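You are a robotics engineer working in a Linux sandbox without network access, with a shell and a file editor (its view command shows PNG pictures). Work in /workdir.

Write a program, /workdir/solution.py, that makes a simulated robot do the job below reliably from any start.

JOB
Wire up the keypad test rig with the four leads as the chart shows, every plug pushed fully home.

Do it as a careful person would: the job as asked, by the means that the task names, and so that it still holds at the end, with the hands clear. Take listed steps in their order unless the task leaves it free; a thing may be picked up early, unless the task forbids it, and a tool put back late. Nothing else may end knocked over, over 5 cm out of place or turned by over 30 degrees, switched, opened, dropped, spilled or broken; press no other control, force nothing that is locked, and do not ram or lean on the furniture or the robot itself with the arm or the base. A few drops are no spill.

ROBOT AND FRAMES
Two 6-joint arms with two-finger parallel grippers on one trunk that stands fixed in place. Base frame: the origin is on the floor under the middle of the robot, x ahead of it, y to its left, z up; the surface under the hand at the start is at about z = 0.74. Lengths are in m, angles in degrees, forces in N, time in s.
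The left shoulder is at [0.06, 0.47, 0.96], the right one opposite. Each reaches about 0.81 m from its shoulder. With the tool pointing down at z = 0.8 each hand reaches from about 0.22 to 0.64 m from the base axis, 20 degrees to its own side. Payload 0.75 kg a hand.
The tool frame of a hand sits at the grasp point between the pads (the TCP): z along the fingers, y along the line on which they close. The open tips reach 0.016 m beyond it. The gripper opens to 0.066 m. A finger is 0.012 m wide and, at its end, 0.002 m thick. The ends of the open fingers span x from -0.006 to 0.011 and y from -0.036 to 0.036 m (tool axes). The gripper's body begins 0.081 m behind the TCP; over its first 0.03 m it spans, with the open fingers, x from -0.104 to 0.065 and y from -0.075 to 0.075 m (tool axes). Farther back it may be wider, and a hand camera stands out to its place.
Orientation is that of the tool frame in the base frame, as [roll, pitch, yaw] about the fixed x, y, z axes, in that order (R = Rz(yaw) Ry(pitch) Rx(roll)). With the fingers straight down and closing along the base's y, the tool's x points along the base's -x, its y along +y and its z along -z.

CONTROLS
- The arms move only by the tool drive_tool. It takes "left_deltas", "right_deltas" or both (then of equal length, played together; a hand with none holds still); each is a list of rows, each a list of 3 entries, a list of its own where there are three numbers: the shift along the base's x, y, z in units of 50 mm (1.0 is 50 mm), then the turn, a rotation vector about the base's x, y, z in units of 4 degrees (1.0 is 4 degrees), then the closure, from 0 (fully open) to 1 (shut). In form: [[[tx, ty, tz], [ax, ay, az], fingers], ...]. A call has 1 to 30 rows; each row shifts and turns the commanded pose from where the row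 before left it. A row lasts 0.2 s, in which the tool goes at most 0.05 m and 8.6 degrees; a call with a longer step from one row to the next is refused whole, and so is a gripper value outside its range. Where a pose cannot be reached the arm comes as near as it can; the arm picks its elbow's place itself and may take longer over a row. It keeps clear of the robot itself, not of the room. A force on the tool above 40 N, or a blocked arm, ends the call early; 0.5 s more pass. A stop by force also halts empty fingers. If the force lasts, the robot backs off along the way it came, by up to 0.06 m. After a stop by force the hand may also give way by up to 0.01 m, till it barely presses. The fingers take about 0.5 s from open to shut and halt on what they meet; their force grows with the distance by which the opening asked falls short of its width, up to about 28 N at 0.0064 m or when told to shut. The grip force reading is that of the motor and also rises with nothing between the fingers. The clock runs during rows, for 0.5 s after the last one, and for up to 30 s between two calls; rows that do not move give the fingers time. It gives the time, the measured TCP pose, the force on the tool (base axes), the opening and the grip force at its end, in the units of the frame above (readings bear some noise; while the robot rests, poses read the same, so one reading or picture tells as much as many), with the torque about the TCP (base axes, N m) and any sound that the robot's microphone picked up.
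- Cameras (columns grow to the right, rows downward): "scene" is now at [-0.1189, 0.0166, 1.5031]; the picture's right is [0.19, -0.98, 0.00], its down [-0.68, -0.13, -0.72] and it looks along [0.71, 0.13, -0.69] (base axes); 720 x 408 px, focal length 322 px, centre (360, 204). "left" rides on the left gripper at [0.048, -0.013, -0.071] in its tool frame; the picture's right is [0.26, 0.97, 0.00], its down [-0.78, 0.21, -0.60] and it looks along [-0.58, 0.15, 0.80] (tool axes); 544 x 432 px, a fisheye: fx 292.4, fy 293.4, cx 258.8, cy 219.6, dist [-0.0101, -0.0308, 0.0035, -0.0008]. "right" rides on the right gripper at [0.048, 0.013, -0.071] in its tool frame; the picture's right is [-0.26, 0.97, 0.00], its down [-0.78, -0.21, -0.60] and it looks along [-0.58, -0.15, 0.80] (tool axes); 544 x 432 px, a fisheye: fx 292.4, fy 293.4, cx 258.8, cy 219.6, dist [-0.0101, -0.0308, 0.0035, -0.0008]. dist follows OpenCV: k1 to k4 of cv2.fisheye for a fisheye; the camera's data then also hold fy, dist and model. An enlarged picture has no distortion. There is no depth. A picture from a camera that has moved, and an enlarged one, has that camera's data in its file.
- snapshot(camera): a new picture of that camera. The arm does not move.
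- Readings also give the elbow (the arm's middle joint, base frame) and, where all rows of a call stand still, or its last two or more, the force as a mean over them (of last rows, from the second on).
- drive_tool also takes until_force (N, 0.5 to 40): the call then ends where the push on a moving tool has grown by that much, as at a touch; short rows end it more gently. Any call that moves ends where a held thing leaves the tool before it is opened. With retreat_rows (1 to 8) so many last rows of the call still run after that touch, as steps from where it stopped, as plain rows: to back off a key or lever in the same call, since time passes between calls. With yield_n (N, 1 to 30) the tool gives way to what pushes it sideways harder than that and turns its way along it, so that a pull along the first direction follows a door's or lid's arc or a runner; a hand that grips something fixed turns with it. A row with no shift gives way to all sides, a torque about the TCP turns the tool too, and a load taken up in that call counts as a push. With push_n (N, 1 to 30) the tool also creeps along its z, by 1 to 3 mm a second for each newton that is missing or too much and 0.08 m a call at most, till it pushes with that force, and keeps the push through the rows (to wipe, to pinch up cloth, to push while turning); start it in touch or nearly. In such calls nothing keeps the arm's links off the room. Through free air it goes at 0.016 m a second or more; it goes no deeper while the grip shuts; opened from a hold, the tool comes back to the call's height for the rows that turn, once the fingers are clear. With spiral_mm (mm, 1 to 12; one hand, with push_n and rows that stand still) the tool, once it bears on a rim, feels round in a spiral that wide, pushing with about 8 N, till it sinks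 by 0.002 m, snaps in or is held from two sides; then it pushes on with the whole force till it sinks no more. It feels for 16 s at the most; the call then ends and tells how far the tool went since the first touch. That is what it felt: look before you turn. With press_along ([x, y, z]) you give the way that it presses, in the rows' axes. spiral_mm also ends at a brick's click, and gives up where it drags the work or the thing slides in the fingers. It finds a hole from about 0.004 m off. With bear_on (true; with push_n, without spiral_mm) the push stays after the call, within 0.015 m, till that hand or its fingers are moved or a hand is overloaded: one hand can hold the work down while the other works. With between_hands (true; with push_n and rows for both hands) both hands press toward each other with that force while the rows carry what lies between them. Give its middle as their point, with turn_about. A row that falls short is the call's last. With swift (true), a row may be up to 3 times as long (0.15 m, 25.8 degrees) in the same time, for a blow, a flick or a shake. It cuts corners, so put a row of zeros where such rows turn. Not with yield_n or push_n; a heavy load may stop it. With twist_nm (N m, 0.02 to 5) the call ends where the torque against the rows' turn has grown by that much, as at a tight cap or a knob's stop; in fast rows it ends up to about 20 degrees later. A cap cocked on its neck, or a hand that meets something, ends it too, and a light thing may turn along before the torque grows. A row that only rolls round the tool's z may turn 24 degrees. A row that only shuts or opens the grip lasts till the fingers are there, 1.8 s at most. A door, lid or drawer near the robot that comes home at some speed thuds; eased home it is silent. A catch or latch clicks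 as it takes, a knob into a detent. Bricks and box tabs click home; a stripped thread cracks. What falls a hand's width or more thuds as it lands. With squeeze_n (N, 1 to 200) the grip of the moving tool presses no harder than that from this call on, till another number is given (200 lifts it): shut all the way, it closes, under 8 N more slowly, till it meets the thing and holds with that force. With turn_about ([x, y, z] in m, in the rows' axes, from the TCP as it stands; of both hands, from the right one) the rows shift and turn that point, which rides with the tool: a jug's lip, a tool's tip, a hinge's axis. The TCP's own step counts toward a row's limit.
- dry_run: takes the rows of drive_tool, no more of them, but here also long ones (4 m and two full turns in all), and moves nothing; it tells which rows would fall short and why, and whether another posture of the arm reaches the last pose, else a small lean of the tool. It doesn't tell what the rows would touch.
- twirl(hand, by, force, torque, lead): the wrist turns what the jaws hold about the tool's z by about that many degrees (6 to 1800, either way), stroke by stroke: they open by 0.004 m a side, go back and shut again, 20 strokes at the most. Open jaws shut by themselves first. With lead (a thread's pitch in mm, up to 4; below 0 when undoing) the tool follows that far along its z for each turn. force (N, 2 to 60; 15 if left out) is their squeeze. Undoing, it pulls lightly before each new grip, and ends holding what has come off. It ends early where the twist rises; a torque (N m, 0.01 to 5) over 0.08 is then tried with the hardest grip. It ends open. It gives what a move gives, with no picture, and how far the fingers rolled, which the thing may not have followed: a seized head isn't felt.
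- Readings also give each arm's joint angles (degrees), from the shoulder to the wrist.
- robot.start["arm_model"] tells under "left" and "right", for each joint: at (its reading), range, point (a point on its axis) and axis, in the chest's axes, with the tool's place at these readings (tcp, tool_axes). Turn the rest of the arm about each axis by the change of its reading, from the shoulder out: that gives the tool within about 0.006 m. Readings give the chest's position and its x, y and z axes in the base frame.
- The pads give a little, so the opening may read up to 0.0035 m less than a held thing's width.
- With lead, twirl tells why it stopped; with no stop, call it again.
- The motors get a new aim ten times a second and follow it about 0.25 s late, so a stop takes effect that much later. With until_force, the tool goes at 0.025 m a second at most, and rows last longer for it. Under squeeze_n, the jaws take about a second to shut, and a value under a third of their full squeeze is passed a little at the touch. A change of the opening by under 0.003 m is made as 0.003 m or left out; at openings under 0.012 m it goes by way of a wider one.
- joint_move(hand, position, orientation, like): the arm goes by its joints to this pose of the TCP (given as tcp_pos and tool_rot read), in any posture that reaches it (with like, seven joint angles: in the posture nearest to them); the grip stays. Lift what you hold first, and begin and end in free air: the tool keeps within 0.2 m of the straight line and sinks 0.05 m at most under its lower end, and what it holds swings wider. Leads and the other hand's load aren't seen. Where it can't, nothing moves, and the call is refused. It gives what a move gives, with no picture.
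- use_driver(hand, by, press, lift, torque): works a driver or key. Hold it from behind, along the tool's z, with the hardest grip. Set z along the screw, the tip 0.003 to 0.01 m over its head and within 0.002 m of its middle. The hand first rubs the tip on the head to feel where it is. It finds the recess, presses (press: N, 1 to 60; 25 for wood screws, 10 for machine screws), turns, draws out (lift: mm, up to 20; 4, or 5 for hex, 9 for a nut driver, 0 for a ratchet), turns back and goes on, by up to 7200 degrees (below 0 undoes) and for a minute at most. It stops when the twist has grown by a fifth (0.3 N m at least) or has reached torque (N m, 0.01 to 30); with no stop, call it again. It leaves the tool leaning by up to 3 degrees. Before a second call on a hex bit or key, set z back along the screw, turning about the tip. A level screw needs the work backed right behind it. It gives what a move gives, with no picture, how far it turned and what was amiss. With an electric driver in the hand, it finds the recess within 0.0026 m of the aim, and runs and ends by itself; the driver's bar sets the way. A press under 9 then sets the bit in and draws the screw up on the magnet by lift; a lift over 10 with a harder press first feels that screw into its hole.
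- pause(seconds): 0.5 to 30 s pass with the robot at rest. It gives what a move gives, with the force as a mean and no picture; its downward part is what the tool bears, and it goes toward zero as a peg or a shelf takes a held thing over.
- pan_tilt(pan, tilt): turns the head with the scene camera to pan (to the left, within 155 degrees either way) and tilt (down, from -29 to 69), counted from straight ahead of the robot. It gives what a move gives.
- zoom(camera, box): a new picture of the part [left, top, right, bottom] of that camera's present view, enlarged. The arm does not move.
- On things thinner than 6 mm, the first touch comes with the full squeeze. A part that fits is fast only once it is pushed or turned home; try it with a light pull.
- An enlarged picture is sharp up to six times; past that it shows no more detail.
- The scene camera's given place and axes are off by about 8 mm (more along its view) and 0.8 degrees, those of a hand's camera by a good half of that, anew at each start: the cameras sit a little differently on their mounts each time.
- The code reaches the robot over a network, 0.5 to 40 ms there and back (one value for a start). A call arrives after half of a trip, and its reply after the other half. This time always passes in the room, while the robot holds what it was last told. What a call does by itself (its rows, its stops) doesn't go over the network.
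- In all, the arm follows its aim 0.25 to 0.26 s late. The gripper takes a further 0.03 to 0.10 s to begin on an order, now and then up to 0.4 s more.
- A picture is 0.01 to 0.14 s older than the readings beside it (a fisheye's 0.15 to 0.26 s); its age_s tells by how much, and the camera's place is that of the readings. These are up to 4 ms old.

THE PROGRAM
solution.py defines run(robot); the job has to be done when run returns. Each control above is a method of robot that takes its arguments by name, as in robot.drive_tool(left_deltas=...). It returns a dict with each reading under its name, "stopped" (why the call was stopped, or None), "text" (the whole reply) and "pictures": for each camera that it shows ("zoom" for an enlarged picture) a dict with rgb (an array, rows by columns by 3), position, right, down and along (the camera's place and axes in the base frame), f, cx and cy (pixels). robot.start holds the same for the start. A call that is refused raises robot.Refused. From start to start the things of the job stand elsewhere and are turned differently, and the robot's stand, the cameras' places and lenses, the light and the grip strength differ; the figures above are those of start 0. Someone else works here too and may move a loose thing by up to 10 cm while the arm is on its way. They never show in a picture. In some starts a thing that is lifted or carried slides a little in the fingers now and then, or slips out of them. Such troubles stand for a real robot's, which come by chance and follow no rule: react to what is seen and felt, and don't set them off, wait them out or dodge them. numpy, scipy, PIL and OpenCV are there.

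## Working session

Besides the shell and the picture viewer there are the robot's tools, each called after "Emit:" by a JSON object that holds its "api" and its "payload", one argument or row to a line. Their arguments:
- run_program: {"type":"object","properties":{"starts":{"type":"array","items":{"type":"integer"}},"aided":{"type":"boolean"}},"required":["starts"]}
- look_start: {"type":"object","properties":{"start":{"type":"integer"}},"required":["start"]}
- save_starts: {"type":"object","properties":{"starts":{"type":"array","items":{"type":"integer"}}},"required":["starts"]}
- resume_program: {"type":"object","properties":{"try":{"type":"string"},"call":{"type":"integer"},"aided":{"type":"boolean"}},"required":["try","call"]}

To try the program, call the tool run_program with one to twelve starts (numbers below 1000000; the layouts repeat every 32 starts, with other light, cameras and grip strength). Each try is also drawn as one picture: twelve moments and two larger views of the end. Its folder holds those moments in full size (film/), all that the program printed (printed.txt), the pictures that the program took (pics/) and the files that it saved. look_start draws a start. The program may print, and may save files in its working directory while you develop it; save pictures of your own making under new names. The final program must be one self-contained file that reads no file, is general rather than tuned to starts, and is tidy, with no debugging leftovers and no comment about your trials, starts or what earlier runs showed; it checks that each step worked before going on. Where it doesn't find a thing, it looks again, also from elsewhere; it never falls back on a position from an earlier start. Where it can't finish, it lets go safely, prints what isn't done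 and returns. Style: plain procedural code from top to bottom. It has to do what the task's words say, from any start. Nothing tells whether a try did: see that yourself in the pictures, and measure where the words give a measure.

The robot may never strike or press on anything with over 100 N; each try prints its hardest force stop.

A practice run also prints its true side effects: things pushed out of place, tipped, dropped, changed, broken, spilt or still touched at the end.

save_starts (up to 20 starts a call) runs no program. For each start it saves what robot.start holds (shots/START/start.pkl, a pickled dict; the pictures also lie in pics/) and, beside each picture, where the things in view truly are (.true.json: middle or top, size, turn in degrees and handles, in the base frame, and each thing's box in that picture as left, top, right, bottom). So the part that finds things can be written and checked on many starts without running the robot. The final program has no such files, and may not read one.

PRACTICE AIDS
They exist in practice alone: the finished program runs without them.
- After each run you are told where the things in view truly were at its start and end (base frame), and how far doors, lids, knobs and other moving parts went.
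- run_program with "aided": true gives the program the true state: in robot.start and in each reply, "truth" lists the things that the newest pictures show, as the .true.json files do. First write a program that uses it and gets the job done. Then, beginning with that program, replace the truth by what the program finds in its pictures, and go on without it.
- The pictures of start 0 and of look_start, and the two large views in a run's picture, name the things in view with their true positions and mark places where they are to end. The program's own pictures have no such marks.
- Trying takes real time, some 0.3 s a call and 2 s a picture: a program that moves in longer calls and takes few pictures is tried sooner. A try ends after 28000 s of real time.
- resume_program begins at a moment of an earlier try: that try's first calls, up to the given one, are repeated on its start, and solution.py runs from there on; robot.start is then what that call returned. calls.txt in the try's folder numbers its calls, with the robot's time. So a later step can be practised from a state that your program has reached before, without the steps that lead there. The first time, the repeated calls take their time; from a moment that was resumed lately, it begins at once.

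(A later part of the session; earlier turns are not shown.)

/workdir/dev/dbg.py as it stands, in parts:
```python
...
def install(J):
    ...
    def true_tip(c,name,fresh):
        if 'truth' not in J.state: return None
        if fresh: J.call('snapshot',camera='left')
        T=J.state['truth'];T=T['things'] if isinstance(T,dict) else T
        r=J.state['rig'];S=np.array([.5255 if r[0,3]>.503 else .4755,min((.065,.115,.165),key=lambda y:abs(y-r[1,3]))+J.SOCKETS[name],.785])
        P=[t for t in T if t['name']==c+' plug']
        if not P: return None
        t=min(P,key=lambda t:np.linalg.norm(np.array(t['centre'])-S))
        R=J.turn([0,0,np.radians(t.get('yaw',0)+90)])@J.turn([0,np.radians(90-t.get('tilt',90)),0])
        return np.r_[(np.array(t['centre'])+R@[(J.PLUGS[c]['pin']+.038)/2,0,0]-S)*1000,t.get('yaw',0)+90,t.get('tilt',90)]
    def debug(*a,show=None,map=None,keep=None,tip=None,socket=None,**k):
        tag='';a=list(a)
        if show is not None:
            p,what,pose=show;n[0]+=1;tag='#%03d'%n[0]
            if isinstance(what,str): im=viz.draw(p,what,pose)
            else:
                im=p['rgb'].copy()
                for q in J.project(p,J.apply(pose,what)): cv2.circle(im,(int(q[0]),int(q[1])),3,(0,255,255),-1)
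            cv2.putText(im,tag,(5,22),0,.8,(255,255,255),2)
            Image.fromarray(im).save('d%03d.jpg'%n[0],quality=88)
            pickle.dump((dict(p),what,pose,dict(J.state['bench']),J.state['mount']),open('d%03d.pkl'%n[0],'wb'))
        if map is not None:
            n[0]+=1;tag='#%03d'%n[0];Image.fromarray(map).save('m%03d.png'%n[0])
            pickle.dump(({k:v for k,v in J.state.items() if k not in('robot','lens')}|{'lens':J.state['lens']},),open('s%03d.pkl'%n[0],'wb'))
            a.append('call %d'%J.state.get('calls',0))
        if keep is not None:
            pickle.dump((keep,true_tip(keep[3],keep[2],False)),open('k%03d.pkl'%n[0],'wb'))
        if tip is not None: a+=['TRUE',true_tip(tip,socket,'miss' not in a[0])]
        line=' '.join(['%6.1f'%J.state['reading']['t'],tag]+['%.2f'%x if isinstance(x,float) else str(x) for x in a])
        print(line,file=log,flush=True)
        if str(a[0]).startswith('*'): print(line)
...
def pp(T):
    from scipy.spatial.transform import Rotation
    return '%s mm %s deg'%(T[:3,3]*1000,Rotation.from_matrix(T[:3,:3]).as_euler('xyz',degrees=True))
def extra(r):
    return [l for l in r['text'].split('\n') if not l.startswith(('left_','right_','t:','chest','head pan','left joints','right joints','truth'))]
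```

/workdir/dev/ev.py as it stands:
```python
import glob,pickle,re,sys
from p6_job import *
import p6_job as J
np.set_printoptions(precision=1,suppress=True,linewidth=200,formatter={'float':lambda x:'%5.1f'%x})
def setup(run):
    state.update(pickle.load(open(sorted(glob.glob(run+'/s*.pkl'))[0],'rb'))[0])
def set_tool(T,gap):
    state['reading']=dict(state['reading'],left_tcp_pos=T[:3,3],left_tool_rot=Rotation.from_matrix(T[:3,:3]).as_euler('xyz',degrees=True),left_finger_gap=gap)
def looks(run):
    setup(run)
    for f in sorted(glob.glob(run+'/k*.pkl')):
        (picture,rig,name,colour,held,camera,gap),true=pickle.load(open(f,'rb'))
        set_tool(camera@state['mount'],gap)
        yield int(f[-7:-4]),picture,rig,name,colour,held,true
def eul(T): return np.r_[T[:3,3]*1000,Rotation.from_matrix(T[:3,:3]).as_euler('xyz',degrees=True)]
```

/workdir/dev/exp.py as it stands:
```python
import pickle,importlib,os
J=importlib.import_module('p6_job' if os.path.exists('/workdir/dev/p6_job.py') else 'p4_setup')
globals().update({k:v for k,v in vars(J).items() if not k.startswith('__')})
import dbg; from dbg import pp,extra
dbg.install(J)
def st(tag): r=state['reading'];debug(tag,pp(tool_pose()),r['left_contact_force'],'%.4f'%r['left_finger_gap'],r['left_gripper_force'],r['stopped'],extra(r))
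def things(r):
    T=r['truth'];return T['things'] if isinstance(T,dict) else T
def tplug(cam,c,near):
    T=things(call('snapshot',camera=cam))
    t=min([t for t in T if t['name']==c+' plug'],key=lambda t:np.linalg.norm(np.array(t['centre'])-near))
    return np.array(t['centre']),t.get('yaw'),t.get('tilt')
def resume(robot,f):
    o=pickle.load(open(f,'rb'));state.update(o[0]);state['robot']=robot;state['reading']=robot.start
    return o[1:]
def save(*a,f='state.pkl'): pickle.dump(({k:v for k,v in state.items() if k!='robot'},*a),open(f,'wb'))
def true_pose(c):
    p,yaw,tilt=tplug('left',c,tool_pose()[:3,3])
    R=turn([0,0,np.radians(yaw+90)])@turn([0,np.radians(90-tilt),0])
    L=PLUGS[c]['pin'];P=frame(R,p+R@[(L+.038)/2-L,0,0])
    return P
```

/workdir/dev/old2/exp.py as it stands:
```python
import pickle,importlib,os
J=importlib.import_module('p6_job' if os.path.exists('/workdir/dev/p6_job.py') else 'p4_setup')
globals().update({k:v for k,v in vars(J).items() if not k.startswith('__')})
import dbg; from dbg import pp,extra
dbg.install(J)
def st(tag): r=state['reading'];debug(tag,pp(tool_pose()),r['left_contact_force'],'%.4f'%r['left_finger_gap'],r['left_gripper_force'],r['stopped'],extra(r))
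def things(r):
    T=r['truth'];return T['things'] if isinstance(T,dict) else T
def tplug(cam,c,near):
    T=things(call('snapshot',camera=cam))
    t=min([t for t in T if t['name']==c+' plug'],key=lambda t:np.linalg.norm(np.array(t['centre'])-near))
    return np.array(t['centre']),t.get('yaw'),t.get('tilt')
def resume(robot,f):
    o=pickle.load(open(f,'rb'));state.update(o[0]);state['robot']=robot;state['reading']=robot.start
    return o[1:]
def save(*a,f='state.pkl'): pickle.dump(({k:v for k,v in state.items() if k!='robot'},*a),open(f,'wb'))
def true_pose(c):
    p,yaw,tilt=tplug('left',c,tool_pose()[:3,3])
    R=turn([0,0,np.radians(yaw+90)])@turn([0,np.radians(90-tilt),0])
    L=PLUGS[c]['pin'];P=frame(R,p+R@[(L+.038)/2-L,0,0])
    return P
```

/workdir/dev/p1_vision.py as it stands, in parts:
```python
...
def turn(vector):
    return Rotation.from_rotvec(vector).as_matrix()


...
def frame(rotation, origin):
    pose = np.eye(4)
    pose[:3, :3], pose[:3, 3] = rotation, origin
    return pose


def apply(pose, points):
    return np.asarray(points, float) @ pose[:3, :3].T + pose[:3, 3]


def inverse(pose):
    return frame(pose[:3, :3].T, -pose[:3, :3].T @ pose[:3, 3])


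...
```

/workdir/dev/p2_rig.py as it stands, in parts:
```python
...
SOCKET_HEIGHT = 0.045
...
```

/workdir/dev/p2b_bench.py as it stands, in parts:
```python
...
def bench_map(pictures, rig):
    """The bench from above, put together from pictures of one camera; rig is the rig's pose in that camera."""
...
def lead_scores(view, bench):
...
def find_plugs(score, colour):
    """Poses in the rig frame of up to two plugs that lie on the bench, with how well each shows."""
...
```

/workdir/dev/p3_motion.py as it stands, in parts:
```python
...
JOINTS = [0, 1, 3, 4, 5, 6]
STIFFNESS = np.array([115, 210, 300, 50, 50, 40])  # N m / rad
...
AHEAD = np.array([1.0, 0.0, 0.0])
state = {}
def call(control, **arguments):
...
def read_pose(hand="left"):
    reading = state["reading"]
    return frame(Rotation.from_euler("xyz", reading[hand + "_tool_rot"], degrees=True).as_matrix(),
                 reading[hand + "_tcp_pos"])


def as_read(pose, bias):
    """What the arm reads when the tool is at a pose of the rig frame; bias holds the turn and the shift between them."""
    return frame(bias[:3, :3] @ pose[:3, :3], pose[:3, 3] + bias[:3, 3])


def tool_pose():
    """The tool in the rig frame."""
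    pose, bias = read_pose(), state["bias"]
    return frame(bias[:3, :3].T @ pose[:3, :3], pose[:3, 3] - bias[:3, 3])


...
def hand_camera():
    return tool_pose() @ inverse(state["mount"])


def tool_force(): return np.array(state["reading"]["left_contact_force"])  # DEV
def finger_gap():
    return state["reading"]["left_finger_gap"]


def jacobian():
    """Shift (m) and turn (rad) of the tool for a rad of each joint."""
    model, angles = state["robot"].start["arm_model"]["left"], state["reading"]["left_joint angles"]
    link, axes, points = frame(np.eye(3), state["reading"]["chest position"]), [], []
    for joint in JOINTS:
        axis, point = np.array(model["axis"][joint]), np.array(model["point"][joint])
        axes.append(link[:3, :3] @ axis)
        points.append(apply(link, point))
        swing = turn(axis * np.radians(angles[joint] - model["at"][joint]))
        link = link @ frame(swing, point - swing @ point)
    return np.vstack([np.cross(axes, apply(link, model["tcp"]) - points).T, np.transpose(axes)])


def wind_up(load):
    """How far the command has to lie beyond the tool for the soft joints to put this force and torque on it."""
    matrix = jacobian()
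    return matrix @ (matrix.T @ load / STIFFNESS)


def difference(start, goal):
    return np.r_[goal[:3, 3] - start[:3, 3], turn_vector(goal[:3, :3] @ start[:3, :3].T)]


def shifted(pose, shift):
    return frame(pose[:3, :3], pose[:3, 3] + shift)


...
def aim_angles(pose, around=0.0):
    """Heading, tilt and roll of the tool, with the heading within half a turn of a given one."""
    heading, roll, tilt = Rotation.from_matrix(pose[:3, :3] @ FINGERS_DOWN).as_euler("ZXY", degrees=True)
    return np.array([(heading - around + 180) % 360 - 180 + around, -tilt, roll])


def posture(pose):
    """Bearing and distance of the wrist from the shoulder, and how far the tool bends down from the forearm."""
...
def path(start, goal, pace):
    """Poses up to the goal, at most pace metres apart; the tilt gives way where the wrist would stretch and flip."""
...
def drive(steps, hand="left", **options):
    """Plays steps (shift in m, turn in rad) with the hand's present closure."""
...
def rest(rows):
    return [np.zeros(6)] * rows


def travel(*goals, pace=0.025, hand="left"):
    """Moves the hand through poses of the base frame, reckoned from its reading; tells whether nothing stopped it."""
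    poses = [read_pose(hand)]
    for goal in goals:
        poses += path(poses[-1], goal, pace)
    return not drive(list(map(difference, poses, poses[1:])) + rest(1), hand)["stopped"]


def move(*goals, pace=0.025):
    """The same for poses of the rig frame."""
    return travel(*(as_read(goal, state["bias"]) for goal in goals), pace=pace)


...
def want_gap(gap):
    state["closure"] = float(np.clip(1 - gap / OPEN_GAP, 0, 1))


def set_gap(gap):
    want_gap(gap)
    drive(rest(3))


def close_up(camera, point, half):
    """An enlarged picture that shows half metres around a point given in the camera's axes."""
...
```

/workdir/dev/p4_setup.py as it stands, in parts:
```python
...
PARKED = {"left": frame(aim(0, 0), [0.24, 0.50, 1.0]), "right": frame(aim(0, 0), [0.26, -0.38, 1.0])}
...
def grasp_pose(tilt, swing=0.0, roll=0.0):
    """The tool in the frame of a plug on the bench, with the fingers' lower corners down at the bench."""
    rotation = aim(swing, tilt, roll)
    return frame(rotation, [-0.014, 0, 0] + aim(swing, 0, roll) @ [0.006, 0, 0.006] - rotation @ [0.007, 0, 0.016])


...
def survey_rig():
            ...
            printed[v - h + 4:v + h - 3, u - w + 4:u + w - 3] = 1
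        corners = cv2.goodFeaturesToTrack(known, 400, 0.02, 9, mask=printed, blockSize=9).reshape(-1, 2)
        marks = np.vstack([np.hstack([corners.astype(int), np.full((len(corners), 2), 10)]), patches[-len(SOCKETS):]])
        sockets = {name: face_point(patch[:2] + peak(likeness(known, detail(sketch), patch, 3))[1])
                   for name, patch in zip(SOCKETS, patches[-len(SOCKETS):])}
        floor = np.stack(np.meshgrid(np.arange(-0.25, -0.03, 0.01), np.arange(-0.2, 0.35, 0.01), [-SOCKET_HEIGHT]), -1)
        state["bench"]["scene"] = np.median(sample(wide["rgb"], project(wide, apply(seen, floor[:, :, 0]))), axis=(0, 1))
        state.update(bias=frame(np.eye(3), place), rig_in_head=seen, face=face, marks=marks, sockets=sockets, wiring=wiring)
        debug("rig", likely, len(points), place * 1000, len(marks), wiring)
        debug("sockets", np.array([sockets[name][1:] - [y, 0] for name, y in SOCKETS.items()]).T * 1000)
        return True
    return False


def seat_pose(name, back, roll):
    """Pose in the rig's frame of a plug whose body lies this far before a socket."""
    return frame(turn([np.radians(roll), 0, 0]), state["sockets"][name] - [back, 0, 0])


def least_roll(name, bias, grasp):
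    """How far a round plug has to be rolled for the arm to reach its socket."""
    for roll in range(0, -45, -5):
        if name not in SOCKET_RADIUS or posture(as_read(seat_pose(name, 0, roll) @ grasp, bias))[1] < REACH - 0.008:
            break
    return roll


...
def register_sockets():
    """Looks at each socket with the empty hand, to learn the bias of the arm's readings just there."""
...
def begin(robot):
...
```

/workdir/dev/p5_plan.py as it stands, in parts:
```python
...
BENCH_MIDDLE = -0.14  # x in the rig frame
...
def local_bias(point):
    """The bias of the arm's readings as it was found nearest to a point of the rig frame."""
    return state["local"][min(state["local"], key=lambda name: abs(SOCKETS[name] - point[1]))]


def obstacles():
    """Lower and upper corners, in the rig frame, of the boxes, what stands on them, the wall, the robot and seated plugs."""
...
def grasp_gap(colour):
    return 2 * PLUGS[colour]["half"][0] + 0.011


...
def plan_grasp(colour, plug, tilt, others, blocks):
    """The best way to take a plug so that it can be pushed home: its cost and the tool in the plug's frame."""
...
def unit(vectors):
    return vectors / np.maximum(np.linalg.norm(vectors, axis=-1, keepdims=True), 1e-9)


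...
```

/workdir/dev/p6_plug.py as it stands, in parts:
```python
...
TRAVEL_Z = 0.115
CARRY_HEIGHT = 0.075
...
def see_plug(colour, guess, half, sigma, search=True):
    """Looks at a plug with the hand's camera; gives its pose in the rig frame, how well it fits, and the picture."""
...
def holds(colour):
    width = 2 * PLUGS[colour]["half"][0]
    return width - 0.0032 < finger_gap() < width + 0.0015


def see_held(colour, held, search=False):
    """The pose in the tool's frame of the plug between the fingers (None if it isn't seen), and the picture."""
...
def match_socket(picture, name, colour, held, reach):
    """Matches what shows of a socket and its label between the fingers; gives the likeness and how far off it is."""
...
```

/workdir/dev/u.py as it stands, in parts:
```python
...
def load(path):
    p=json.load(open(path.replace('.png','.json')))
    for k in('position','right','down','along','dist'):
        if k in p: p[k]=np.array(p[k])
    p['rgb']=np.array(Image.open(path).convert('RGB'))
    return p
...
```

```bash
cd /workdir/dev; git -C /workdir status >/dev/null 2>&1; mv p6_job.py old2/p6_job_last.py
cat > p7_insert.py <<'EOF'
from p6_plug import *

DETENT = 0.005  # the last stretch, which takes the firm push


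def tip_offset(colour, name, held):
    """Where the held plug's tip lies from the mouth of a socket."""
    return apply(tool_pose() @ held, [PLUGS[colour]["pin"], 0, 0]) - state["sockets"][name]


def see_mouth(colour, name, held):
    """Looks at the held plug and its socket and corrects the bias; gives the plug in the tool's frame, or None."""
    held, picture = see_held(colour, held)
    if held is not None:
        likely, shift = match_socket(picture, name, colour, held, 16)
        ray = unit(state["sockets"][name] + 0.01 * UP - hand_camera()[:3, 3])
        if likely > 0.2:
            state["bias"] = shifted(state["bias"], shift - ray * (ray @ shift))
        debug("  miss", tip_offset(colour, name, held) * 1000, pp(tool_pose() @ held), tip=colour, socket=name)
    return held


def line_up(colour, name, held):
    """Steers the held plug till its tip is just before the socket; gives the plug in the tool's frame, or None."""
    pin, roll = PLUGS[colour]["pin"], least_roll(name, state["bias"], inverse(held))
    for distance, look in ((0.046, False), (0.038, True), (0.031, False), (0.025, False), (0.02, True), (0.016, False),
                           (0.0125, False), (0.009, True)):
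        if distance > 0.022:
            move(seat_pose(name, pin + distance, roll) @ inverse(held), pace=0.006)
        else:
            drive([np.r_[-(tip_offset(colour, name, held) + distance * AHEAD) * [1, 0.7, 0.7], 0, 0, 0]])
        debug("  at", tip_offset(colour, name, held) * 1000)
        held = see_mouth(colour, name, held) if look else held
        if held is None:
            return None
    return held


def feel_in(colour, name, held, target):
    """Advances the plug in short steps, steering its tip to a target, till it stays behind the command."""
    lags = [0.0, 0.0]
    for _ in range(16):
        tip = tip_offset(colour, name, held)
        stopped = drive([np.r_[0.003, 0.5 * (target - tip[1:]), 0, 0, 0]])["stopped"]
        lags.append(0.003 - (tip_offset(colour, name, held) - tip)[0])
        debug("  in", tip_offset(colour, name, held) * 1000, tool_force(), aim_angles(tool_pose()))
        if stopped or (tip[0] > -0.005 and sum(lags[-2:]) > 0.0042):
            break
    return tip_offset(colour, name, held)


def push_home(colour, name, held):
    """Winds the soft joints up, keeping the plug straight, till it snaps; tells whether it did."""
    push = wind_up(np.r_[AHEAD, np.cross(read_pose()[:3, :3] @ held[:3, 3], AHEAD)])
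    first = last = tip_offset(colour, name, held)
    snapped = False
    for count in range(14):
        tip = tip_offset(colour, name, held)
        astray = (tip - first) * [0, 1, 1]
        astray -= np.clip(astray, -0.0005, 0.0005)
        reply = drive([2.5 * push + np.r_[(tip - last)[0] * AHEAD - 0.8 * astray, 0, 0, 0]])
        last = tip
        debug("  push", count, tip_offset(colour, name, held) * 1000, tool_force(), aim_angles(tool_pose()), extra(reply)[:1])
        if snapped or reply["stopped"] or np.linalg.norm(reply["left_contact_force"]) > 36:
            return snapped or "heard: snap" in reply["text"]
        snapped = "heard: snap" in reply["text"]
    return snapped
EOF
cat > p8_job.py <<'EOF'
from p7_insert import *


def survey_bench():
    """Parks the hand and gives, for each colour, where the bench map shows its lead."""
    pose = tool_pose()
    travel(as_read(shifted(pose, UP * max(0.0, TRAVEL_Z - pose[2, 3])), state["bias"]), PARKED["left"], pace=0.04)
    rig = state["rig_in_head"]
    pictures = [close_up("scene", apply(rig, [-0.155, y, -0.04]), 0.175) for y in (-0.18, 0.29)]
    view = bench_map(pictures, rig)
    debug("survey", map=view)
    return lead_scores(view, state["bench"]["scene"])


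def inward(point, most):
    """A shift of at most so much from a point toward the free middle of the bench."""
    return AHEAD * np.clip(BENCH_MIDDLE - point[0], -most, most)


def touch_down():
    return not drive(rest(10), push_n=3, press_along=[0, 0, -1])["stopped"]


def pick_plug(colour, plug, grasp):
    """Takes a plug that lies on the bench and lifts it; gives its pose in the tool's frame, or None."""
    state["bias"] = local_bias(plug[:3, 3])
    gap, away = grasp_gap(colour), inward(plug[:3, 3], 0.035)
    want_gap(0.045)
    above = shifted(plug @ grasp, away)
    move(shifted(above, UP * (TRAVEL_Z - above[2, 3])), pace=0.04)
    for shift, half, leeway in ((away + [0, 0, 0.055], 0.06, 0.04), (away / 3 + [0, 0, 0.03], 0.04, 0.015),
                                ([0, 0, 0.019], 0.035, 0.01)):
        if not move(shifted(plug @ grasp, shift)):
            return None
        seen, share, _ = see_plug(colour, plug, half, [0.06, 0.06, 0.15, 0.02, 0.02, 0.02])
        debug("  off", pp(inverse(plug) @ seen))
        if share < 0.45 or np.linalg.norm(difference(plug, seen)[:3]) > leeway:
            return None
        plug = seen
        want_gap(gap + 0.004)
    want_gap(gap)
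    for _ in range(2):
        move(shifted(plug @ grasp, [0, 0, 0.016]), pace=0.01)
    if not (move(shifted(plug @ grasp, [0, 0, 0.004]), pace=0.004) and touch_down()):
        return None
    debug("  down", pp(inverse(plug) @ tool_pose() @ inverse(grasp)), tool_force())
    set_gap(0)
    debug("  shut", "%.4f" % finger_gap(), tool_force())
    if not holds(colour):
        return None
    pose = tool_pose()
    move(shifted(pose, [0, 0, 0.025]), shifted(pose, away + [0, 0, CARRY_HEIGHT]), pace=0.015)
    return see_held(colour, inverse(grasp_pose(aim_angles(grasp)[1])), True)[0]
EOF
python3 - <<'EOF'
import re
s=open('dbg.py').read()
s=s.replace("r=J.state['rig'];S=","r=J.state['rig0'];S=")
s=s.replace("""        R=J.turn([0,0,np.radians(t.get('yaw',0)+90)])@J.turn([0,np.radians(90-t.get('tilt',90)),0])
        return np.r_[(np.array(t['centre'])+R@[(J.PLUGS[c]['pin']+.038)/2,0,0]-S)*1000,t.get('yaw',0)+90,t.get('tilt',90)]""",
"""        yaw=(t.get('yaw',0)+90+90)%180-90
        R=J.turn([0,0,np.radians(yaw)])@J.turn([0,np.radians(90-t.get('tilt',90)),0])
        return np.r_[(np.array(t['centre'])+R@[(J.PLUGS[c]['pin']+.038)/2,0,0]-S)*1000,yaw,t.get('tilt',90)]""")
s=s.replace("def debug(*a,show=None,map=None,keep=None,tip=None,socket=None,**k):","def debug(*a,show=None,map=None,keep=None,tip=None,socket=None,save=None,**k):")
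s=s.replace("        if keep is not None:","""        if save is not None:
            c=J.state.get('calls',0);a.append('call %d'%c)
            pickle.dump(({k:v for k,v in J.state.items() if k!='robot'},*save),open('c%03d.pkl'%c,'wb'))
        if keep is not None:""")
s=s.replace("if fresh: J.call('snapshot',camera='left')","if fresh: J.close_up('left',J.apply(J.state['mount'],[0,0,0.008]),0.045)")
open('dbg.py','w').write(s)
s=open('p4_setup.py').read()
s=s.replace('        debug("rig", likely','        state["rig0"] = state["bias"]  # DEV\n        debug("rig", likely')
open('p4_setup.py','w').write(s)
s=open('exp.py').read()
s=s.replace("J=importlib.import_module('p6_job' if os.path.exists('/workdir/dev/p6_job.py') else 'p4_setup')","J=importlib.import_module('p8_job')").replace("pp(tool_pose())","pp(tool_pose())")
open('exp.py','w').write(s)
EOF
sed -i 's/p6_job/p8_job/g' ev.py
cat ../runs/028_start3/printed.txt | tail -30 | cut -c1-300; grep -n "" ../runs/028_start3/log.txt | sed -n 18,26p | cut -c1-250
```

```text
 733.0  * step blue cable (array([-218.07,  238.65]), array([-140.,  400.]))
 766.9  * step blue cable (array([-218.12,  238.67]), array([-140.,  400.]))
 801.6  * step blue cable (array([-218.14,  238.64]), array([-140.,  400.]))
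 835.1  * step blue cable (array([-218.14,  238.62]), array([-140.,  400.]))
 867.5  * step blue cable (array([-218.19,  238.63]), array([-140.,  400.]))
 899.9  * step blue cable (array([-218.2 ,  238.65]), array([-140.,  400.]))
 933.5  * step blue cable (array([-218.21,  238.62]), array([-140.,  400.]))
 966.0  * step blue cable (array([-218.19,  238.63]), array([-140.,  400.]))
 998.6  * step blue cable (array([-218.21,  238.63]), array([-140.,  400.]))
1030.9  * step blue cable (array([-218.23,  238.59]), array([-140.,  400.]))
1063.3  * step blue cable (array([-218.24,  238.62]), array([-140.,  400.]))
1097.2  * step blue cable (array([-218.23,  238.62]), array([-140.,  400.]))
1131.0  * step blue cable (array([-218.23,  238.63]), array([-140.,  400.]))
1165.1  * step blue cable (array([-218.25,  238.62]), array([-140.,  400.]))
1197.9  * step red cable (array([-248.73,  183.54]), array([-140.,  400.]))
1237.3  * step blue cable (array([-218.28,  238.64]), array([-140.,  400.]))
1271.8  * step blue cable (array([-218.24,  238.63]), array([-140.,  400.]))
1306.1  * step blue cable (array([-218.16,  238.61]), array([-140.,  400.]))
1340.0  * step blue cable (array([-218.25,  238.65]), array([-140.,  400.]))
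1373.9  * step blue cable (array([-218.27,  238.61]), array([-140.,  400.]))
1407.9  * step red cable (array([-248.78,  183.33]), array([-140.,  400.]))
1445.6  * step blue cable (array([-218.22,  238.62]), array([-140.,  400.]))
1479.7  * step blue cable (array([-218.22,  238.62]), array([-140.,  400.]))
1513.4  * step blue cable (array([-218.25,  238.62]), array([-140.,  400.]))
1546.2  * step red cable (array([-248.76,  183.24]), array([-140.,  400.]))
1584.1  * step red cable (array([-248.75,  183.3 ]), array([-140.,  400.]))
1622.0  * step red cable (array([-248.77,  183.33]), array([-140.,  400.]))
1661.5  * step blue cable (array([-218.21,  238.58]), array([-140.,  400.]))
1695.6  * step red cable (array([-248.72,  183.19]), array([-140.,  400.]))
1725.8  * end {'TRIG': 'green', 'START': 'green', 'ROWS': 'yellow', 'COLS': 'blue', 'C': 'yellow'}
18:  34.2 #014 reg LAMP 0 54 [466.43  77.4  786.54] [-5.06  0.07  2.34] [-32.0, 38.0]
19:  36.2 #015 reg 5 V 0 35 [466.22 -14.99 787.79] [-4.95 -0.06  2.39] [-27.5, 54.4]
20:  37.6 #016 reg 5 V 0 35 [466.98 -13.55 787.35] [-5.02 -0.53  2.35] [-27.4, 51.4]
21:  43.6 #017 survey call 46
22:  43.6    options red [(array([-82.05, 300.13]), -266), (array([-58.78, -91.26]), -79)] [(np.float64(1.0), 'plug')]
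23:  43.6    options green [(array([-104.2 ,  228.66]), -270), (array([ -97.9 , -275.13]), -88)] [(np.float64(0.0), 'plug'), (np.float64(1.0), 'plug')]
24:  43.6    options yellow [(array([-37.76, 219.02]), -276), (array([ -65.68, -281.07]), -90)] [(np.float64(3.1), 'plug')]
25:  43.6    options blue [(array([-214.19,  306.85]), -271), (array([-212.05, -266.37]), -89)] [(np.float64(3.1), 'plug')]
26:  43.6  * step green plug TRIG
```

```bash
cd /workdir; cat > solution.py <<'EOF'
import sys; sys.path.insert(0,'/workdir/dev')
from exp import *
def run(robot):
    begin(robot); register_sockets()
    scores=survey_bench()
    colour='red';blocks=obstacles()
    others = np.float32(np.max([scores[other] for other in PLUGS if other != colour], axis=0) > 0.3)
    plans=[(plan_grasp(colour,p,26,others,blocks),p) for p,_ in find_plugs(scores[colour],colour)]
    (cost,grasp),plug=min([p for p in plans if p[0]],key=lambda p:p[0][0])
    held=pick_plug(colour,plug,grasp)
    debug('* picked',save=(held,))
    name='LAMP'
    state['bias']=state['local'][name]
    grasp=inverse(held)
    waiting = seat_pose(name, 0.08, least_roll(name, state['bias'], grasp)) @ grasp
    move(shifted(waiting, UP * (CARRY_HEIGHT - SOCKET_HEIGHT + 0.012)), pace=0.02)
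    held=line_up(colour,name,held)
    debug('* lined',save=(held,))
    tip=feel_in(colour,name,held,np.zeros(2))
    debug('* felt',tip*1000,tip=colour,socket=name,save=(held,))
    ok=push_home(colour,name,held)
    debug('* pushed',ok,tip_offset(colour,name,held)*1000,tip=colour,socket=name)
EOF
```

```text
(no output)
```

Emit:
{"api": "run_program", "payload": {
  "starts": [0,3],
  "aided": true
}}

```text
start 0: the program ran to its end; ended at 80 s after 84 calls; force stops 0; side effects: tr red lead a is still touched; picture: runs/030_start0/film.png
truly, at the start (base frame, m): red lead middle [0.485, 0.048, 0.743]; red plug middle [0.476, 0.23, 0.746], turned 3.0 degrees; red plug middle [0.493, -0.133, 0.746], turned -177.0 degrees; yellow lead middle [0.424, 0.209, 0.743]; yellow plug middle [0.448, 0.446, 0.746], turned -6.0 degrees; yellow plug middle [0.4, -0.028, 0.746], turned 175.0 degrees; green lead middle [0.333, 0.155, 0.743]; green plug middle [0.33, 0.394, 0.746], turned 1.0 degrees; green plug middle [0.336, -0.084, 0.746], turned -179.0 degrees; blue lead middle [0.388, 0.122, 0.742]; blue plug middle [0.386, 0.395, 0.746], turned 0.0 degrees; blue plug middle [0.39, -0.151, 0.746], turned -179.0 degrees
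truly, at the end (base frame, m): red lead middle [0.431, -0.016, 0.763]; red plug middle [0.506, -0.014, 0.783], turned -88.0 degrees; red plug middle [0.494, -0.13, 0.746], turned 26.0 degrees; yellow lead middle [0.424, 0.209, 0.743]; yellow plug middle [0.448, 0.446, 0.746], turned -6.0 degrees; yellow plug middle [0.4, -0.029, 0.746], turned 175.0 degrees; green lead middle [0.333, 0.155, 0.743]; green plug middle [0.33, 0.394, 0.746], turned 1.0 degrees; green plug middle [0.336, -0.084, 0.746], turned -179.0 degrees; blue lead middle [0.388, 0.122, 0.742]; blue plug middle [0.386, 0.395, 0.746], turned 0.0 degrees; blue plug middle [0.39, -0.151, 0.746], turned -179.0 degrees; top frame middle [0.46, -0.442, 0.761], turned -90.0 degrees; wiring chart middle [0.811, 0.099, 0.99], turned -90.0 degrees; green membrane middle [0.46, -0.53, 0.757], turned -90.0 degrees; parts rest middle [0.46, -0.53, 0.748], turned -90.0 degrees
  60.4  * picked call 60
  72.8  * lined call 72
  77.1  * felt [ 2.39 -1.04 -2.25] call 78 TRUE [ 0.49 -0.58 -0.58  1.   91.  ]
  80.0  * pushed False [ 6.92 -1.1  -4.14] TRUE [ 4.35 -0.17  0.51  2.   96.  ]

start 3: the program ran to its end; ended at 84 s after 86 calls; force stops 0; side effects: tr red lead a is still touched; picture: runs/030_start3/film.png
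truly, at the start (base frame, m): red lead middle [0.402, 0.269, 0.743]; red plug middle [0.395, 0.45, 0.746], turned 5.0 degrees; red plug middle [0.414, 0.088, 0.746], turned -170.0 degrees; yellow lead middle [0.422, 0.134, 0.743]; yellow plug middle [0.436, 0.372, 0.746], turned -4.0 degrees; yellow plug middle [0.41, -0.104, 0.746], turned 177.0 degrees; green lead middle [0.375, 0.142, 0.743]; green plug middle [0.372, 0.381, 0.746], turned 1.0 degrees; green plug middle [0.378, -0.097, 0.746], turned -179.0 degrees; blue lead middle [0.262, 0.185, 0.742]; blue plug middle [0.261, 0.459, 0.746], turned 0.0 degrees; blue plug middle [0.263, -0.088, 0.746], turned -180.0 degrees
truly, at the end (base frame, m): red lead middle [0.366, 0.126, 0.764]; red plug middle [0.461, 0.087, 0.785], turned -90.0 degrees; red plug middle [0.409, 0.065, 0.746], turned -174.0 degrees; yellow lead middle [0.422, 0.134, 0.743]; yellow plug middle [0.436, 0.372, 0.746], turned -4.0 degrees; yellow plug middle [0.41, -0.104, 0.746], turned 177.0 degrees; green lead middle [0.375, 0.142, 0.743]; green plug middle [0.372, 0.381, 0.746], turned 1.0 degrees; green plug middle [0.378, -0.097, 0.746], turned -179.0 degrees; blue lead middle [0.262, 0.185, 0.742]; blue plug middle [0.261, 0.459, 0.746], turned 0.0 degrees; blue plug middle [0.263, -0.088, 0.746], turned -180.0 degrees; top frame middle [0.41, -0.342, 0.761], turned -90.0 degrees; green membrane middle [0.41, -0.43, 0.757], turned -90.0 degrees; parts rest middle [0.41, -0.43, 0.748], turned -90.0 degrees; blue dome sheet middle [0.41, -0.518, 0.759], turned -90.0 degrees
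  61.4  * picked call 60
  74.7  * lined call 72
  79.2  * felt [ 3.13  0.05 -0.91] call 78 TRUE [ 0.48  0.42 -0.84  1.   88.  ]
  83.8  * pushed True [13.86  1.2  -1.53] TRUE [ 9.5  -0.    0.42  0.   91.  ]
```

```bash
cd /workdir/runs; for r in 030_start0 030_start3; do sed -n '/picked/,$p' $r/log.txt | cut -c1-220; done
```

```text
  60.4  * picked call 60
  66.5    at [-51.06  -3.76  -0.36]
  67.8    at [-38.64  -0.21  -0.19]
  67.8 #022 plug red 1.00
  67.8    held [ 1.43 -0.02 -4.15] mm [-0.   -0.59 -0.44] deg
  67.8    socket 0.72 [ 0.79 -0.07]
  67.8    miss [-38.96  -0.71   0.05] [-48.96 -78.78   0.02] mm [-15.19   0.     0.47] deg TRUE [-40.5   -1.    -0.42   0.    89.  ]
  69.0    at [-29.78   0.59  -0.19]
  69.9    at [-25.9    0.23   0.01]
  70.6    at [-19.7   -1.22   0.21]
  70.6 #023 plug red 1.00
  70.6    held [ 1.29 -0.03 -4.1 ] mm [-0.   -0.28 -0.34] deg
  70.6    socket 0.76 [0.85 1.37]
  70.6    miss [-20.34  -2.06  -0.94] [-30.34 -80.04  -0.91] mm [-14.87   0.37  -0.04] deg TRUE [-21.5   -1.    -0.42   0.    89.  ]
  71.4    at [-16.04  -0.56  -0.84]
  72.1    at [-12.64   0.88  -1.16]
  72.8    at [-9.64  0.08 -0.46]
  72.8 #024 plug red 1.00
  72.8    held [ 1.02 -0.1  -3.99] mm [-0.    0.09 -0.3 ] deg
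  72.8    socket 0.76 [ 0.35 -0.77]
  72.8    miss [-9.62 -0.33  0.23] [-19.62 -78.31   0.34] mm [-14.78   0.75  -0.06] deg TRUE [-11.5   -0.     0.58   0.    89.  ]
  72.8  * lined call 72
  73.6    in [-5.74  0.08  0.09] [-12.   14.2   1.9] [  0.53  25.14 -14.87]
  74.3    in [-3.02 -1.18  0.95] [-11.9  14.9   3.1] [  0.4   25.25 -14.87]
  75.0    in [-0.02 -0.03  0.63] [-11.3  14.5   2.2] [  0.45  25.24 -14.77]
  75.7    in [ 1.45 -0.33 -0.32] [-13.1  15.2   3.4] [  0.47  25.13 -14.79]
  76.4    in [ 2.16 -0.82 -1.52] [-16.9  17.7   3.9] [  0.48  24.79 -14.56]
  77.1    in [ 2.39 -1.04 -2.25] [-17.3  18.9   3.5] [  0.41  24.57 -14.41]
  77.1  * felt [ 2.39 -1.04 -2.25] call 78 TRUE [ 0.49 -0.58 -0.58  1.   91.  ]
  77.8    push 0 [ 4.68 -0.71 -2.06] [-17.4  19.2   4. ] [  0.26  24.56 -14.33] []
  78.6    push 1 [ 5.87 -1.02 -3.27] [-21.6  20.9   2.7] [  0.2   24.55 -14.25] []
  79.3    push 2 [ 6.36 -0.93 -3.26] [-20.6  16.5   4.4] [ -0.    24.56 -14.26] []
  80.0    push 3 [ 6.92 -1.1  -4.14] [-30.5  24.8   4.7] [  0.01  24.44 -14.09] []
  80.0  * pushed False [ 6.92 -1.1  -4.14] TRUE [ 4.35 -0.17  0.51  2.   96.  ]
  61.4  * picked call 60
  68.3    at [-49.29  -3.92  -0.12]
  69.5    at [-36.77   1.03  -0.07]
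  69.5 #022 plug red 1.00
  69.5    held [ 0.64  0.15 -2.27] mm [ 0.   -0.36 -0.11] deg
  69.5    socket 0.69 [ 0.61 -0.48]
  69.5    miss [-36.29   0.46   0.18] [-46.29 -77.49   0.15] mm [-0.21 -0.21  0.02] deg TRUE [-38.5   -0.     0.58   0.    89.  ]
  70.5    at [-31.61  -1.34  -0.18]
  71.7    at [-25.93   0.12   0.47]
  72.4    at [-20.61   0.9   -0.08]
  72.4 #023 plug red 1.00
  72.4    held [ 0.78  0.17 -2.35] mm [ 0.   -0.45 -0.1 ] deg
  72.4    socket 0.63 [1.38 1.2 ]
  72.4    miss [-20.74  -0.48  -1.24] [-30.74 -78.43  -1.26] mm [-0.04 -0.19  0.03] deg TRUE [-23.5   -0.    -0.42   0.    89.  ]
  73.2    at [-15.34  -0.57  -0.54]
  74.0    at [-12.86   0.38  -0.2 ]
  74.7    at [-9.26 -0.72 -0.8 ]
  74.7 #024 plug red 1.00
  74.7    held [-0.14  0.06 -1.94] mm [0.   0.34 0.03] deg
  74.7    socket 0.67 [-1.05  0.19]
  74.7    miss [-10.35   0.22  -0.65] [-20.35 -77.75  -0.51] mm [-0.13  0.69  0.13] deg TRUE [-12.51  -0.    -0.84   0.    88.  ]
  74.7  * lined call 72
  75.5    in [-7.75 -0.18 -0.55] [-8.1  8.3  2.8] [ 0.1  25.64 -0.13]
  76.3    in [-4.75 -0.68  0.55] [-7.2  8.7  3. ] [ 0.1  25.64 -0.13]
  77.0    in [-0.85  0.42 -0.25] [-7.6  9.5  2.8] [ 0.1  25.64 -0.13]
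  77.8    in [ 1.85 -0.28 -0.35] [-7.   9.1  2.6] [ 0.1  25.64 -0.13]
  78.5    in [ 2.6   0.11 -0.45] [-10.3  11.6   3.9] [ 0.2  25.45  0.04]
  79.2    in [ 3.13  0.05 -0.91] [-13.8  14.2   6. ] [ 0.3  25.14  0.39]
  79.2  * felt [ 3.13  0.05 -0.91] call 78 TRUE [ 0.48  0.42 -0.84  1.   88.  ]
  80.0    push 0 [ 5.45  0.11 -0.56] [-10.5   7.5   4.7] [ 0.3  25.25  0.21] []
  80.8    push 1 [ 5.9   0.3  -0.67] [-17.8  14.1   7.4] [ 0.21 25.03  0.39] []
  81.5    push 2 [ 7.55  0.49 -0.67] [-15.8  12.1   5.9] [ 0.13 25.22  0.49] []
  82.2    push 3 [ 8.35  0.64 -0.86] [-22.   15.2   7.8] [ 0.23 25.23  0.49] []
  83.1    push 4 [13.09  0.76 -0.68] [-17.4   8.2   4. ] [-0.14 25.39  0.59] ['heard: snap']
  83.8    push 5 [13.86  1.2  -1.53] [-30.4  20.    8.6] [-0.15 25.29  0.76] []
  83.8  * pushed True [13.86  1.2  -1.53] TRUE [ 9.5  -0.    0.42  0.   91.  ]
```

```bash
cd /workdir/dev; python3 - <<'EOF'
s=open('p7_insert.py').read()
s=s[:s.index('def feel_in')]+'''def push_home(colour, name, held, target):
    """Pushes the plug ahead till it snaps, and tells whether it did.

    What the plug stays behind the command is put into the soft joints so that they push straight and don't cant it."""
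    push = wind_up(np.r_[AHEAD, np.cross(read_pose()[:3, :3] @ held[:3, 3], AHEAD)])
    straighten = push / push[0] - np.r_[AHEAD, 0, 0, 0]
    tip, lag, lead, snapped = tip_offset(colour, name, held), 0.0, 0.0, False
    debug("  wind", push * 1000)
    for count in range(30):
        step = 0.0025
        reply = drive([np.r_[step, GAIN * (target - tip[1:]), 0, 0, 0] + SIDE * lag * straighten])
        lag = step - (tip_offset(colour, name, held) - tip)[0]
        tip, lead = tip_offset(colour, name, held), lead + lag
        debug("  push", count, tip * 1000, lead * 1000, tool_force(), aim_angles(tool_pose()), extra(reply)[:1])
        if snapped or reply["stopped"] or np.linalg.norm(reply["left_contact_force"]) > 37:
            return snapped or "heard: snap" in reply["text"]
        snapped = "heard: snap" in reply["text"]
    return snapped


GAIN, SIDE = 0.5, 1.3
'''
open('p7_insert.py','w').write(s)
EOF
cd ..; cat > solution.py <<'EOF'
import sys; sys.path.insert(0,'/workdir/dev')
from exp import *
import glob
def run(robot):
    for f in sorted(glob.glob('/workdir/runs/030_start*/c072.pkl')):
        if abs(pickle.load(open(f,'rb'))[0]['reading']['t']-robot.start['t'])<.3: held,=resume(robot,f)
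    colour,name='red','LAMP'
    ok=push_home(colour,name,held,np.array([0,.0003]))
    debug('* pushed',ok,tip_offset(colour,name,held)*1000,tip=colour,socket=name)
EOF
sed -n 68,76p runs/030_start0/calls.txt | cut -c1-150
```

```text
68 70.6 s zoom
69 71.4 s drive_tool
70 72.1 s drive_tool
71 72.8 s drive_tool
72 72.8 s zoom
73 73.6 s drive_tool
74 74.3 s drive_tool
75 75.0 s drive_tool
76 75.7 s drive_tool
```

Emit:
{"api": "resume_program", "payload": {
  "try": "030_start0",
  "call": 72,
  "aided": true
}}

```text
start 0: the program ran to its end; ended at 92 s after 28 calls; force stops 0; side effects: tr red lead a is still touched; picture: runs/031_start0/film.png
truly, at the start (base frame, m): red lead middle [0.485, 0.048, 0.743]; red plug middle [0.476, 0.23, 0.746], turned 3.0 degrees; red plug middle [0.493, -0.133, 0.746], turned -177.0 degrees; yellow lead middle [0.424, 0.209, 0.743]; yellow plug middle [0.448, 0.446, 0.746], turned -6.0 degrees; yellow plug middle [0.4, -0.028, 0.746], turned 175.0 degrees; green lead middle [0.333, 0.155, 0.743]; green plug middle [0.33, 0.394, 0.746], turned 1.0 degrees; green plug middle [0.336, -0.084, 0.746], turned -179.0 degrees; blue lead middle [0.388, 0.122, 0.742]; blue plug middle [0.386, 0.395, 0.746], turned 0.0 degrees; blue plug middle [0.39, -0.151, 0.746], turned -179.0 degrees
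truly, at the end (base frame, m): red lead middle [0.433, -0.015, 0.766]; red plug middle [0.511, -0.013, 0.785], turned -90.0 degrees; red plug middle [0.493, -0.13, 0.746], turned 25.0 degrees; yellow lead middle [0.424, 0.209, 0.743]; yellow plug middle [0.448, 0.446, 0.746], turned -6.0 degrees; yellow plug middle [0.4, -0.029, 0.746], turned 175.0 degrees; green lead middle [0.333, 0.155, 0.743]; green plug middle [0.33, 0.394, 0.746], turned 1.0 degrees; green plug middle [0.336, -0.084, 0.746], turned -179.0 degrees; blue lead middle [0.388, 0.122, 0.742]; blue plug middle [0.386, 0.395, 0.746], turned 0.0 degrees; blue plug middle [0.39, -0.151, 0.746], turned -179.0 degrees; top frame middle [0.46, -0.442, 0.761], turned -90.0 degrees; wiring chart middle [0.811, 0.099, 0.99], turned -90.0 degrees; green membrane middle [0.46, -0.53, 0.757], turned -90.0 degrees; parts rest middle [0.46, -0.53, 0.748], turned -90.0 degrees
  92.1  * pushed True [11.71 -0.18  0.28] TRUE [ 9.5  -0.   -0.42  0.   89.  ]
```

```bash
cd /workdir/runs; cut -c1-220 $(ls -d 0* | tail -1)/log.txt
```

```text
  72.8    wind [ 2.57  1.51  0.73 -0.68 -2.85  2.98]
  73.5    push 0 [-6.75 -0.63  0.08] -0.17 [-11.   14.3   2. ] [  0.47  25.13 -14.79] []
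  74.2    push 1 [-3.72 -0.88  0.65] -0.70 [-10.9  14.7   1.9] [  0.4   25.25 -14.87] []
  75.0    push 2 [-1.72 -0.93  0.23] -0.20 [-10.7  14.2   3. ] [  0.45  25.24 -14.77] []
  75.7    push 3 [ 0.58 -0.48  0.65] -0.00 [-11.7  14.3   3.7] [  0.4   25.25 -14.87] []
  76.4    push 4 [ 1.94  0.01 -0.22] 1.13 [-11.7  14.8   2.4] [  0.37  25.13 -14.79] []
  77.1    push 5 [ 2.58 -0.16 -0.15] 2.99 [-13.6  15.4   3.2] [  0.41  24.91 -14.64] []
  77.9    push 6 [ 3.26 -0.08 -0.16] 4.81 [-7.1  8.1  2.5] [  0.15  24.9  -14.57] []
  78.6    push 7 [ 3.5  -0.07 -0.09] 7.08 [-11.   10.2   3.3] [  0.19  25.01 -14.64] []
  79.3    push 8 [ 3.59  0.02 -0.2 ] 9.49 [-14.6  15.3   3. ] [  0.13  25.   -14.56] []
  80.0    push 9 [ 3.59 -0.03 -0.09] 11.99 [-12.7   9.7   1.9] [  0.09  25.02 -14.65] []
  80.7    push 10 [ 4.74 -0.12 -0.17] 13.34 [-2.  -4.3  3.2] [ -0.11  25.23 -14.72] []
  81.5    push 11 [ 4.96 -0.02 -0.02] 15.61 [-10.5   7.9   1.2] [ -0.13  25.34 -14.71] []
  82.2    push 12 [ 4.98 -0.03  0.03] 18.09 [-16.1  14.2   1. ] [ -0.22  25.43 -14.61] []
  82.9    push 13 [5.2  0.04 0.14] 20.38 [-11.    5.5   1.3] [ -0.06  25.44 -14.69] []
  83.6    push 14 [ 5.29 -0.02  0.14] 22.79 [-14.8   8.4   0. ] [ -0.16  25.44 -14.7 ] []
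  84.3    push 15 [5.84 0.47 0.6 ] 24.73 [-7.1 -0.4  0.4] [  0.17  25.55 -14.75] []
  85.0    push 16 [5.84 0.47 0.6 ] 27.23 [-18.   12.6   1.2] [  0.17  25.55 -14.75] []
  85.7    push 17 [5.83 0.45 0.6 ] 29.75 [-21.7  15.1   1.3] [ -0.03  25.55 -14.76] []
  86.4    push 18 [6.02 0.49 0.68] 32.05 [-23.6  18.1   2.4] [ -0.04  25.53 -14.59] []
  87.1    push 19 [6.7  0.27 1.01] 33.88 [-16.4   8.9   3.1] [  0.12  25.75 -14.73] []
  87.8    push 20 [6.8  0.27 1.01] 36.28 [-16.9   5.9   2.4] [  0.12  25.75 -14.73] []
  88.6    push 21 [7.   0.27 1.11] 38.58 [-17.8   7.1   1.9] [  0.12  25.75 -14.73] []
  89.3    push 22 [7.44 0.25 1.48] 40.64 [-16.9   5.4   3.5] [  0.31  25.87 -14.88] []
  90.0    push 23 [7.47 0.26 1.54] 43.11 [-25.   14.7   4.3] [  0.28  25.98 -14.87] []
  90.7    push 24 [7.66 0.2  1.54] 45.42 [-28.4  18.6   5.1] [  0.18  25.98 -14.87] []
  91.4    push 25 [10.88  0.31  1.94] 44.70 [-25.6  15.4   0.7] [ -0.24  26.52 -15.  ] ['heard: snap']
  92.1    push 26 [11.71 -0.18  0.28] 46.37 [-33.1  22.    3.9] [ -0.3   26.27 -14.69] []
  92.1  * pushed True [11.71 -0.18  0.28] TRUE [ 9.5  -0.   -0.42  0.   89.  ]
```

```bash
cd /workdir/dev; python3 - <<'EOF'
s=open('p3_motion.py').read()
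a=s.index('def jacobian');b=s.index('def difference')
s=s[:a]+'''def arm_pose(changes):
    """The tool's pose by the arm's model with the joints turned on by so many rad, and its Jacobian."""
    model, angles = state["robot"].start["arm_model"]["left"], state["reading"]["left_joint angles"]
    link, axes, points = frame(np.eye(3), state["reading"]["chest position"]), [], []
    for joint, change in zip(JOINTS, changes):
        axis, point = np.array(model["axis"][joint]), np.array(model["point"][joint])
        axes.append(link[:3, :3] @ axis)
        points.append(apply(link, point))
        swing = turn(axis * (np.radians(angles[joint] - model["at"][joint]) + change))
        link = link @ frame(swing, point - swing @ point)
    tool = frame(link[:3, :3], apply(link, model["tcp"]))
    return tool, np.vstack([np.cross(axes, tool[:3, 3] - points).T, np.transpose(axes)])


def wind_up(load):
    """How far the command has to lie beyond the tool for the soft joints to put this force and torque on it."""
    tool, jacobian = arm_pose(np.zeros(6))
    return difference(tool, arm_pose(jacobian.T @ load / STIFFNESS)[0])


'''+s[b:]
s=s.replace("+ rest(1), hand)","+ rest(2), hand)")
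open('p3_motion.py','w').write(s)

s=open('p7_insert.py').read()
s=s.replace("drive([np.r_[-(tip_offset(colour, name, held) + distance * AHEAD) * [1, 0.7, 0.7], 0, 0, 0]])","drive([np.r_[-(tip_offset(colour, name, held) + distance * AHEAD) * [1, 0.7, 0.7], 0, 0, 0]] + rest(2))")
s=s.replace("DETENT = 0.005  # the last stretch, which takes the firm push\n","STRIDE = 0.0025\n")
s=s[:s.index('def push_home')]+'''def push_home(colour, name, held, target, least_depth):
    """Pushes the plug ahead till it snaps, then takes the push off; tells whether it snapped.

    What the plug stays behind the command is put into the soft joints so that they push straight and don't cant it."""
    load = np.r_[AHEAD, np.cross(read_pose()[:3, :3] @ held[:3, 3], AHEAD)]
    give = wind_up(load)[0]
    tip, lead, wound, since_snap = tip_offset(colour, name, held), 0.0, np.zeros(6), 0
    for count in range(45):
        before, wound = wound, wind_up(1.1 * lead / give * load) - np.r_[1.1 * lead * AHEAD, 0, 0, 0]
        reply = drive([np.r_[STRIDE, 0.5 * (target - tip[1:]), 0, 0, 0] + wound - before])
        progress = (tip_offset(colour, name, held) - tip)[0]
        tip, lead = tip_offset(colour, name, held), lead + STRIDE - progress
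        since_snap += since_snap > 0 or "heard: snap" in reply["text"]
        debug("  push", count, tip * 1000, lead / give, tool_force(), aim_angles(tool_pose()), extra(reply)[:1])
        if reply["stopped"]:
            return since_snap > 0
        strained = lead / give > 27 or np.linalg.norm(reply["left_contact_force"]) > 37
        astray = np.linalg.norm(tip[1:]) > 0.005 or (lead / give > 9 and tip[0] < least_depth)
        if (since_snap > 1 and progress < 0.0005) or strained or astray:
            break
    debug("  top", tip=colour, socket=name)
    drive([-(wound + np.r_[(lead + STRIDE) * AHEAD, 0, 0, 0]) / 5] * 5 + rest(1))
    return since_snap > 0
'''
open('p7_insert.py','w').write(s)
EOF
cd ..; cat > solution.py <<'EOF'
import sys; sys.path.insert(0,'/workdir/dev')
from exp import *
import glob
def run(robot):
    for f in sorted(glob.glob('/workdir/runs/030_start*/c060.pkl')):
        if abs(pickle.load(open(f,'rb'))[0]['reading']['t']-robot.start['t'])<.3: held,=resume(robot,f)
    colour,name='red','5 V'
    state['bias']=state['local'][name]
    grasp=inverse(held)
    waiting = seat_pose(name, 0.08, least_roll(name, state['bias'], grasp)) @ grasp
    move(shifted(waiting, UP * (CARRY_HEIGHT - SOCKET_HEIGHT + 0.012)), pace=0.02)
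    held=line_up(colour,name,held)
    debug('* lined',state['reading']['left_joint angles'],posture(read_pose()),save=(held,))
    ok=push_home(colour,name,held,np.array([0,.0003]),.0035)
    debug('* pushed',ok,tip_offset(colour,name,held)*1000,tool_force(),tip=colour,socket=name)
EOF
```

```text
(no output)
```

Emit:
{"api": "resume_program", "payload": {
  "try": "030_start0",
  "call": 60,
  "aided": true
}}

```text
start 0: the program ran to its end; ended at 97 s after 43 calls; force stops 1, the hardest at 40 N; side effects: tr red lead a is still touched; picture: runs/032_start0/film.png
truly, at the start (base frame, m): red lead middle [0.485, 0.048, 0.743]; red plug middle [0.476, 0.23, 0.746], turned 3.0 degrees; red plug middle [0.493, -0.133, 0.746], turned -177.0 degrees; yellow lead middle [0.424, 0.209, 0.743]; yellow plug middle [0.448, 0.446, 0.746], turned -6.0 degrees; yellow plug middle [0.4, -0.028, 0.746], turned 175.0 degrees; green lead middle [0.333, 0.155, 0.743]; green plug middle [0.33, 0.394, 0.746], turned 1.0 degrees; green plug middle [0.336, -0.084, 0.746], turned -179.0 degrees; blue lead middle [0.388, 0.122, 0.742]; blue plug middle [0.386, 0.395, 0.746], turned 0.0 degrees; blue plug middle [0.39, -0.151, 0.746], turned -179.0 degrees
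truly, at the end (base frame, m): red lead middle [0.431, -0.064, 0.765]; red plug middle [0.511, -0.104, 0.785], turned -89.0 degrees; red plug middle [0.479, -0.138, 0.746], turned -170.0 degrees; yellow lead middle [0.424, 0.209, 0.743]; yellow plug middle [0.448, 0.446, 0.746], turned -6.0 degrees; yellow plug middle [0.4, -0.029, 0.746], turned 175.0 degrees; green lead middle [0.333, 0.155, 0.743]; green plug middle [0.33, 0.394, 0.746], turned 1.0 degrees; green plug middle [0.336, -0.084, 0.746], turned -179.0 degrees; blue lead middle [0.388, 0.122, 0.742]; blue plug middle [0.386, 0.395, 0.746], turned 0.0 degrees; blue plug middle [0.39, -0.151, 0.746], turned -179.0 degrees; top frame middle [0.46, -0.442, 0.761], turned -90.0 degrees; green membrane middle [0.46, -0.53, 0.757], turned -90.0 degrees; parts rest middle [0.46, -0.53, 0.748], turned -90.0 degrees; wiring chart middle [0.811, 0.099, 0.99], turned -90.0 degrees
  76.0  * lined [54.7, 60.0, 0.0, 55.3, -6.1, 17.1, 65.3] (np.float64(-54.77020810806118), np.float64(0.5614709966565977), np.float64(17.158106353029385)) call 72
  96.5  * pushed True [11.68 -0.33 -0.74] [  9.  -10.3  -0.4] TRUE [ 9.5   0.42  0.    1.   90.  ]
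```

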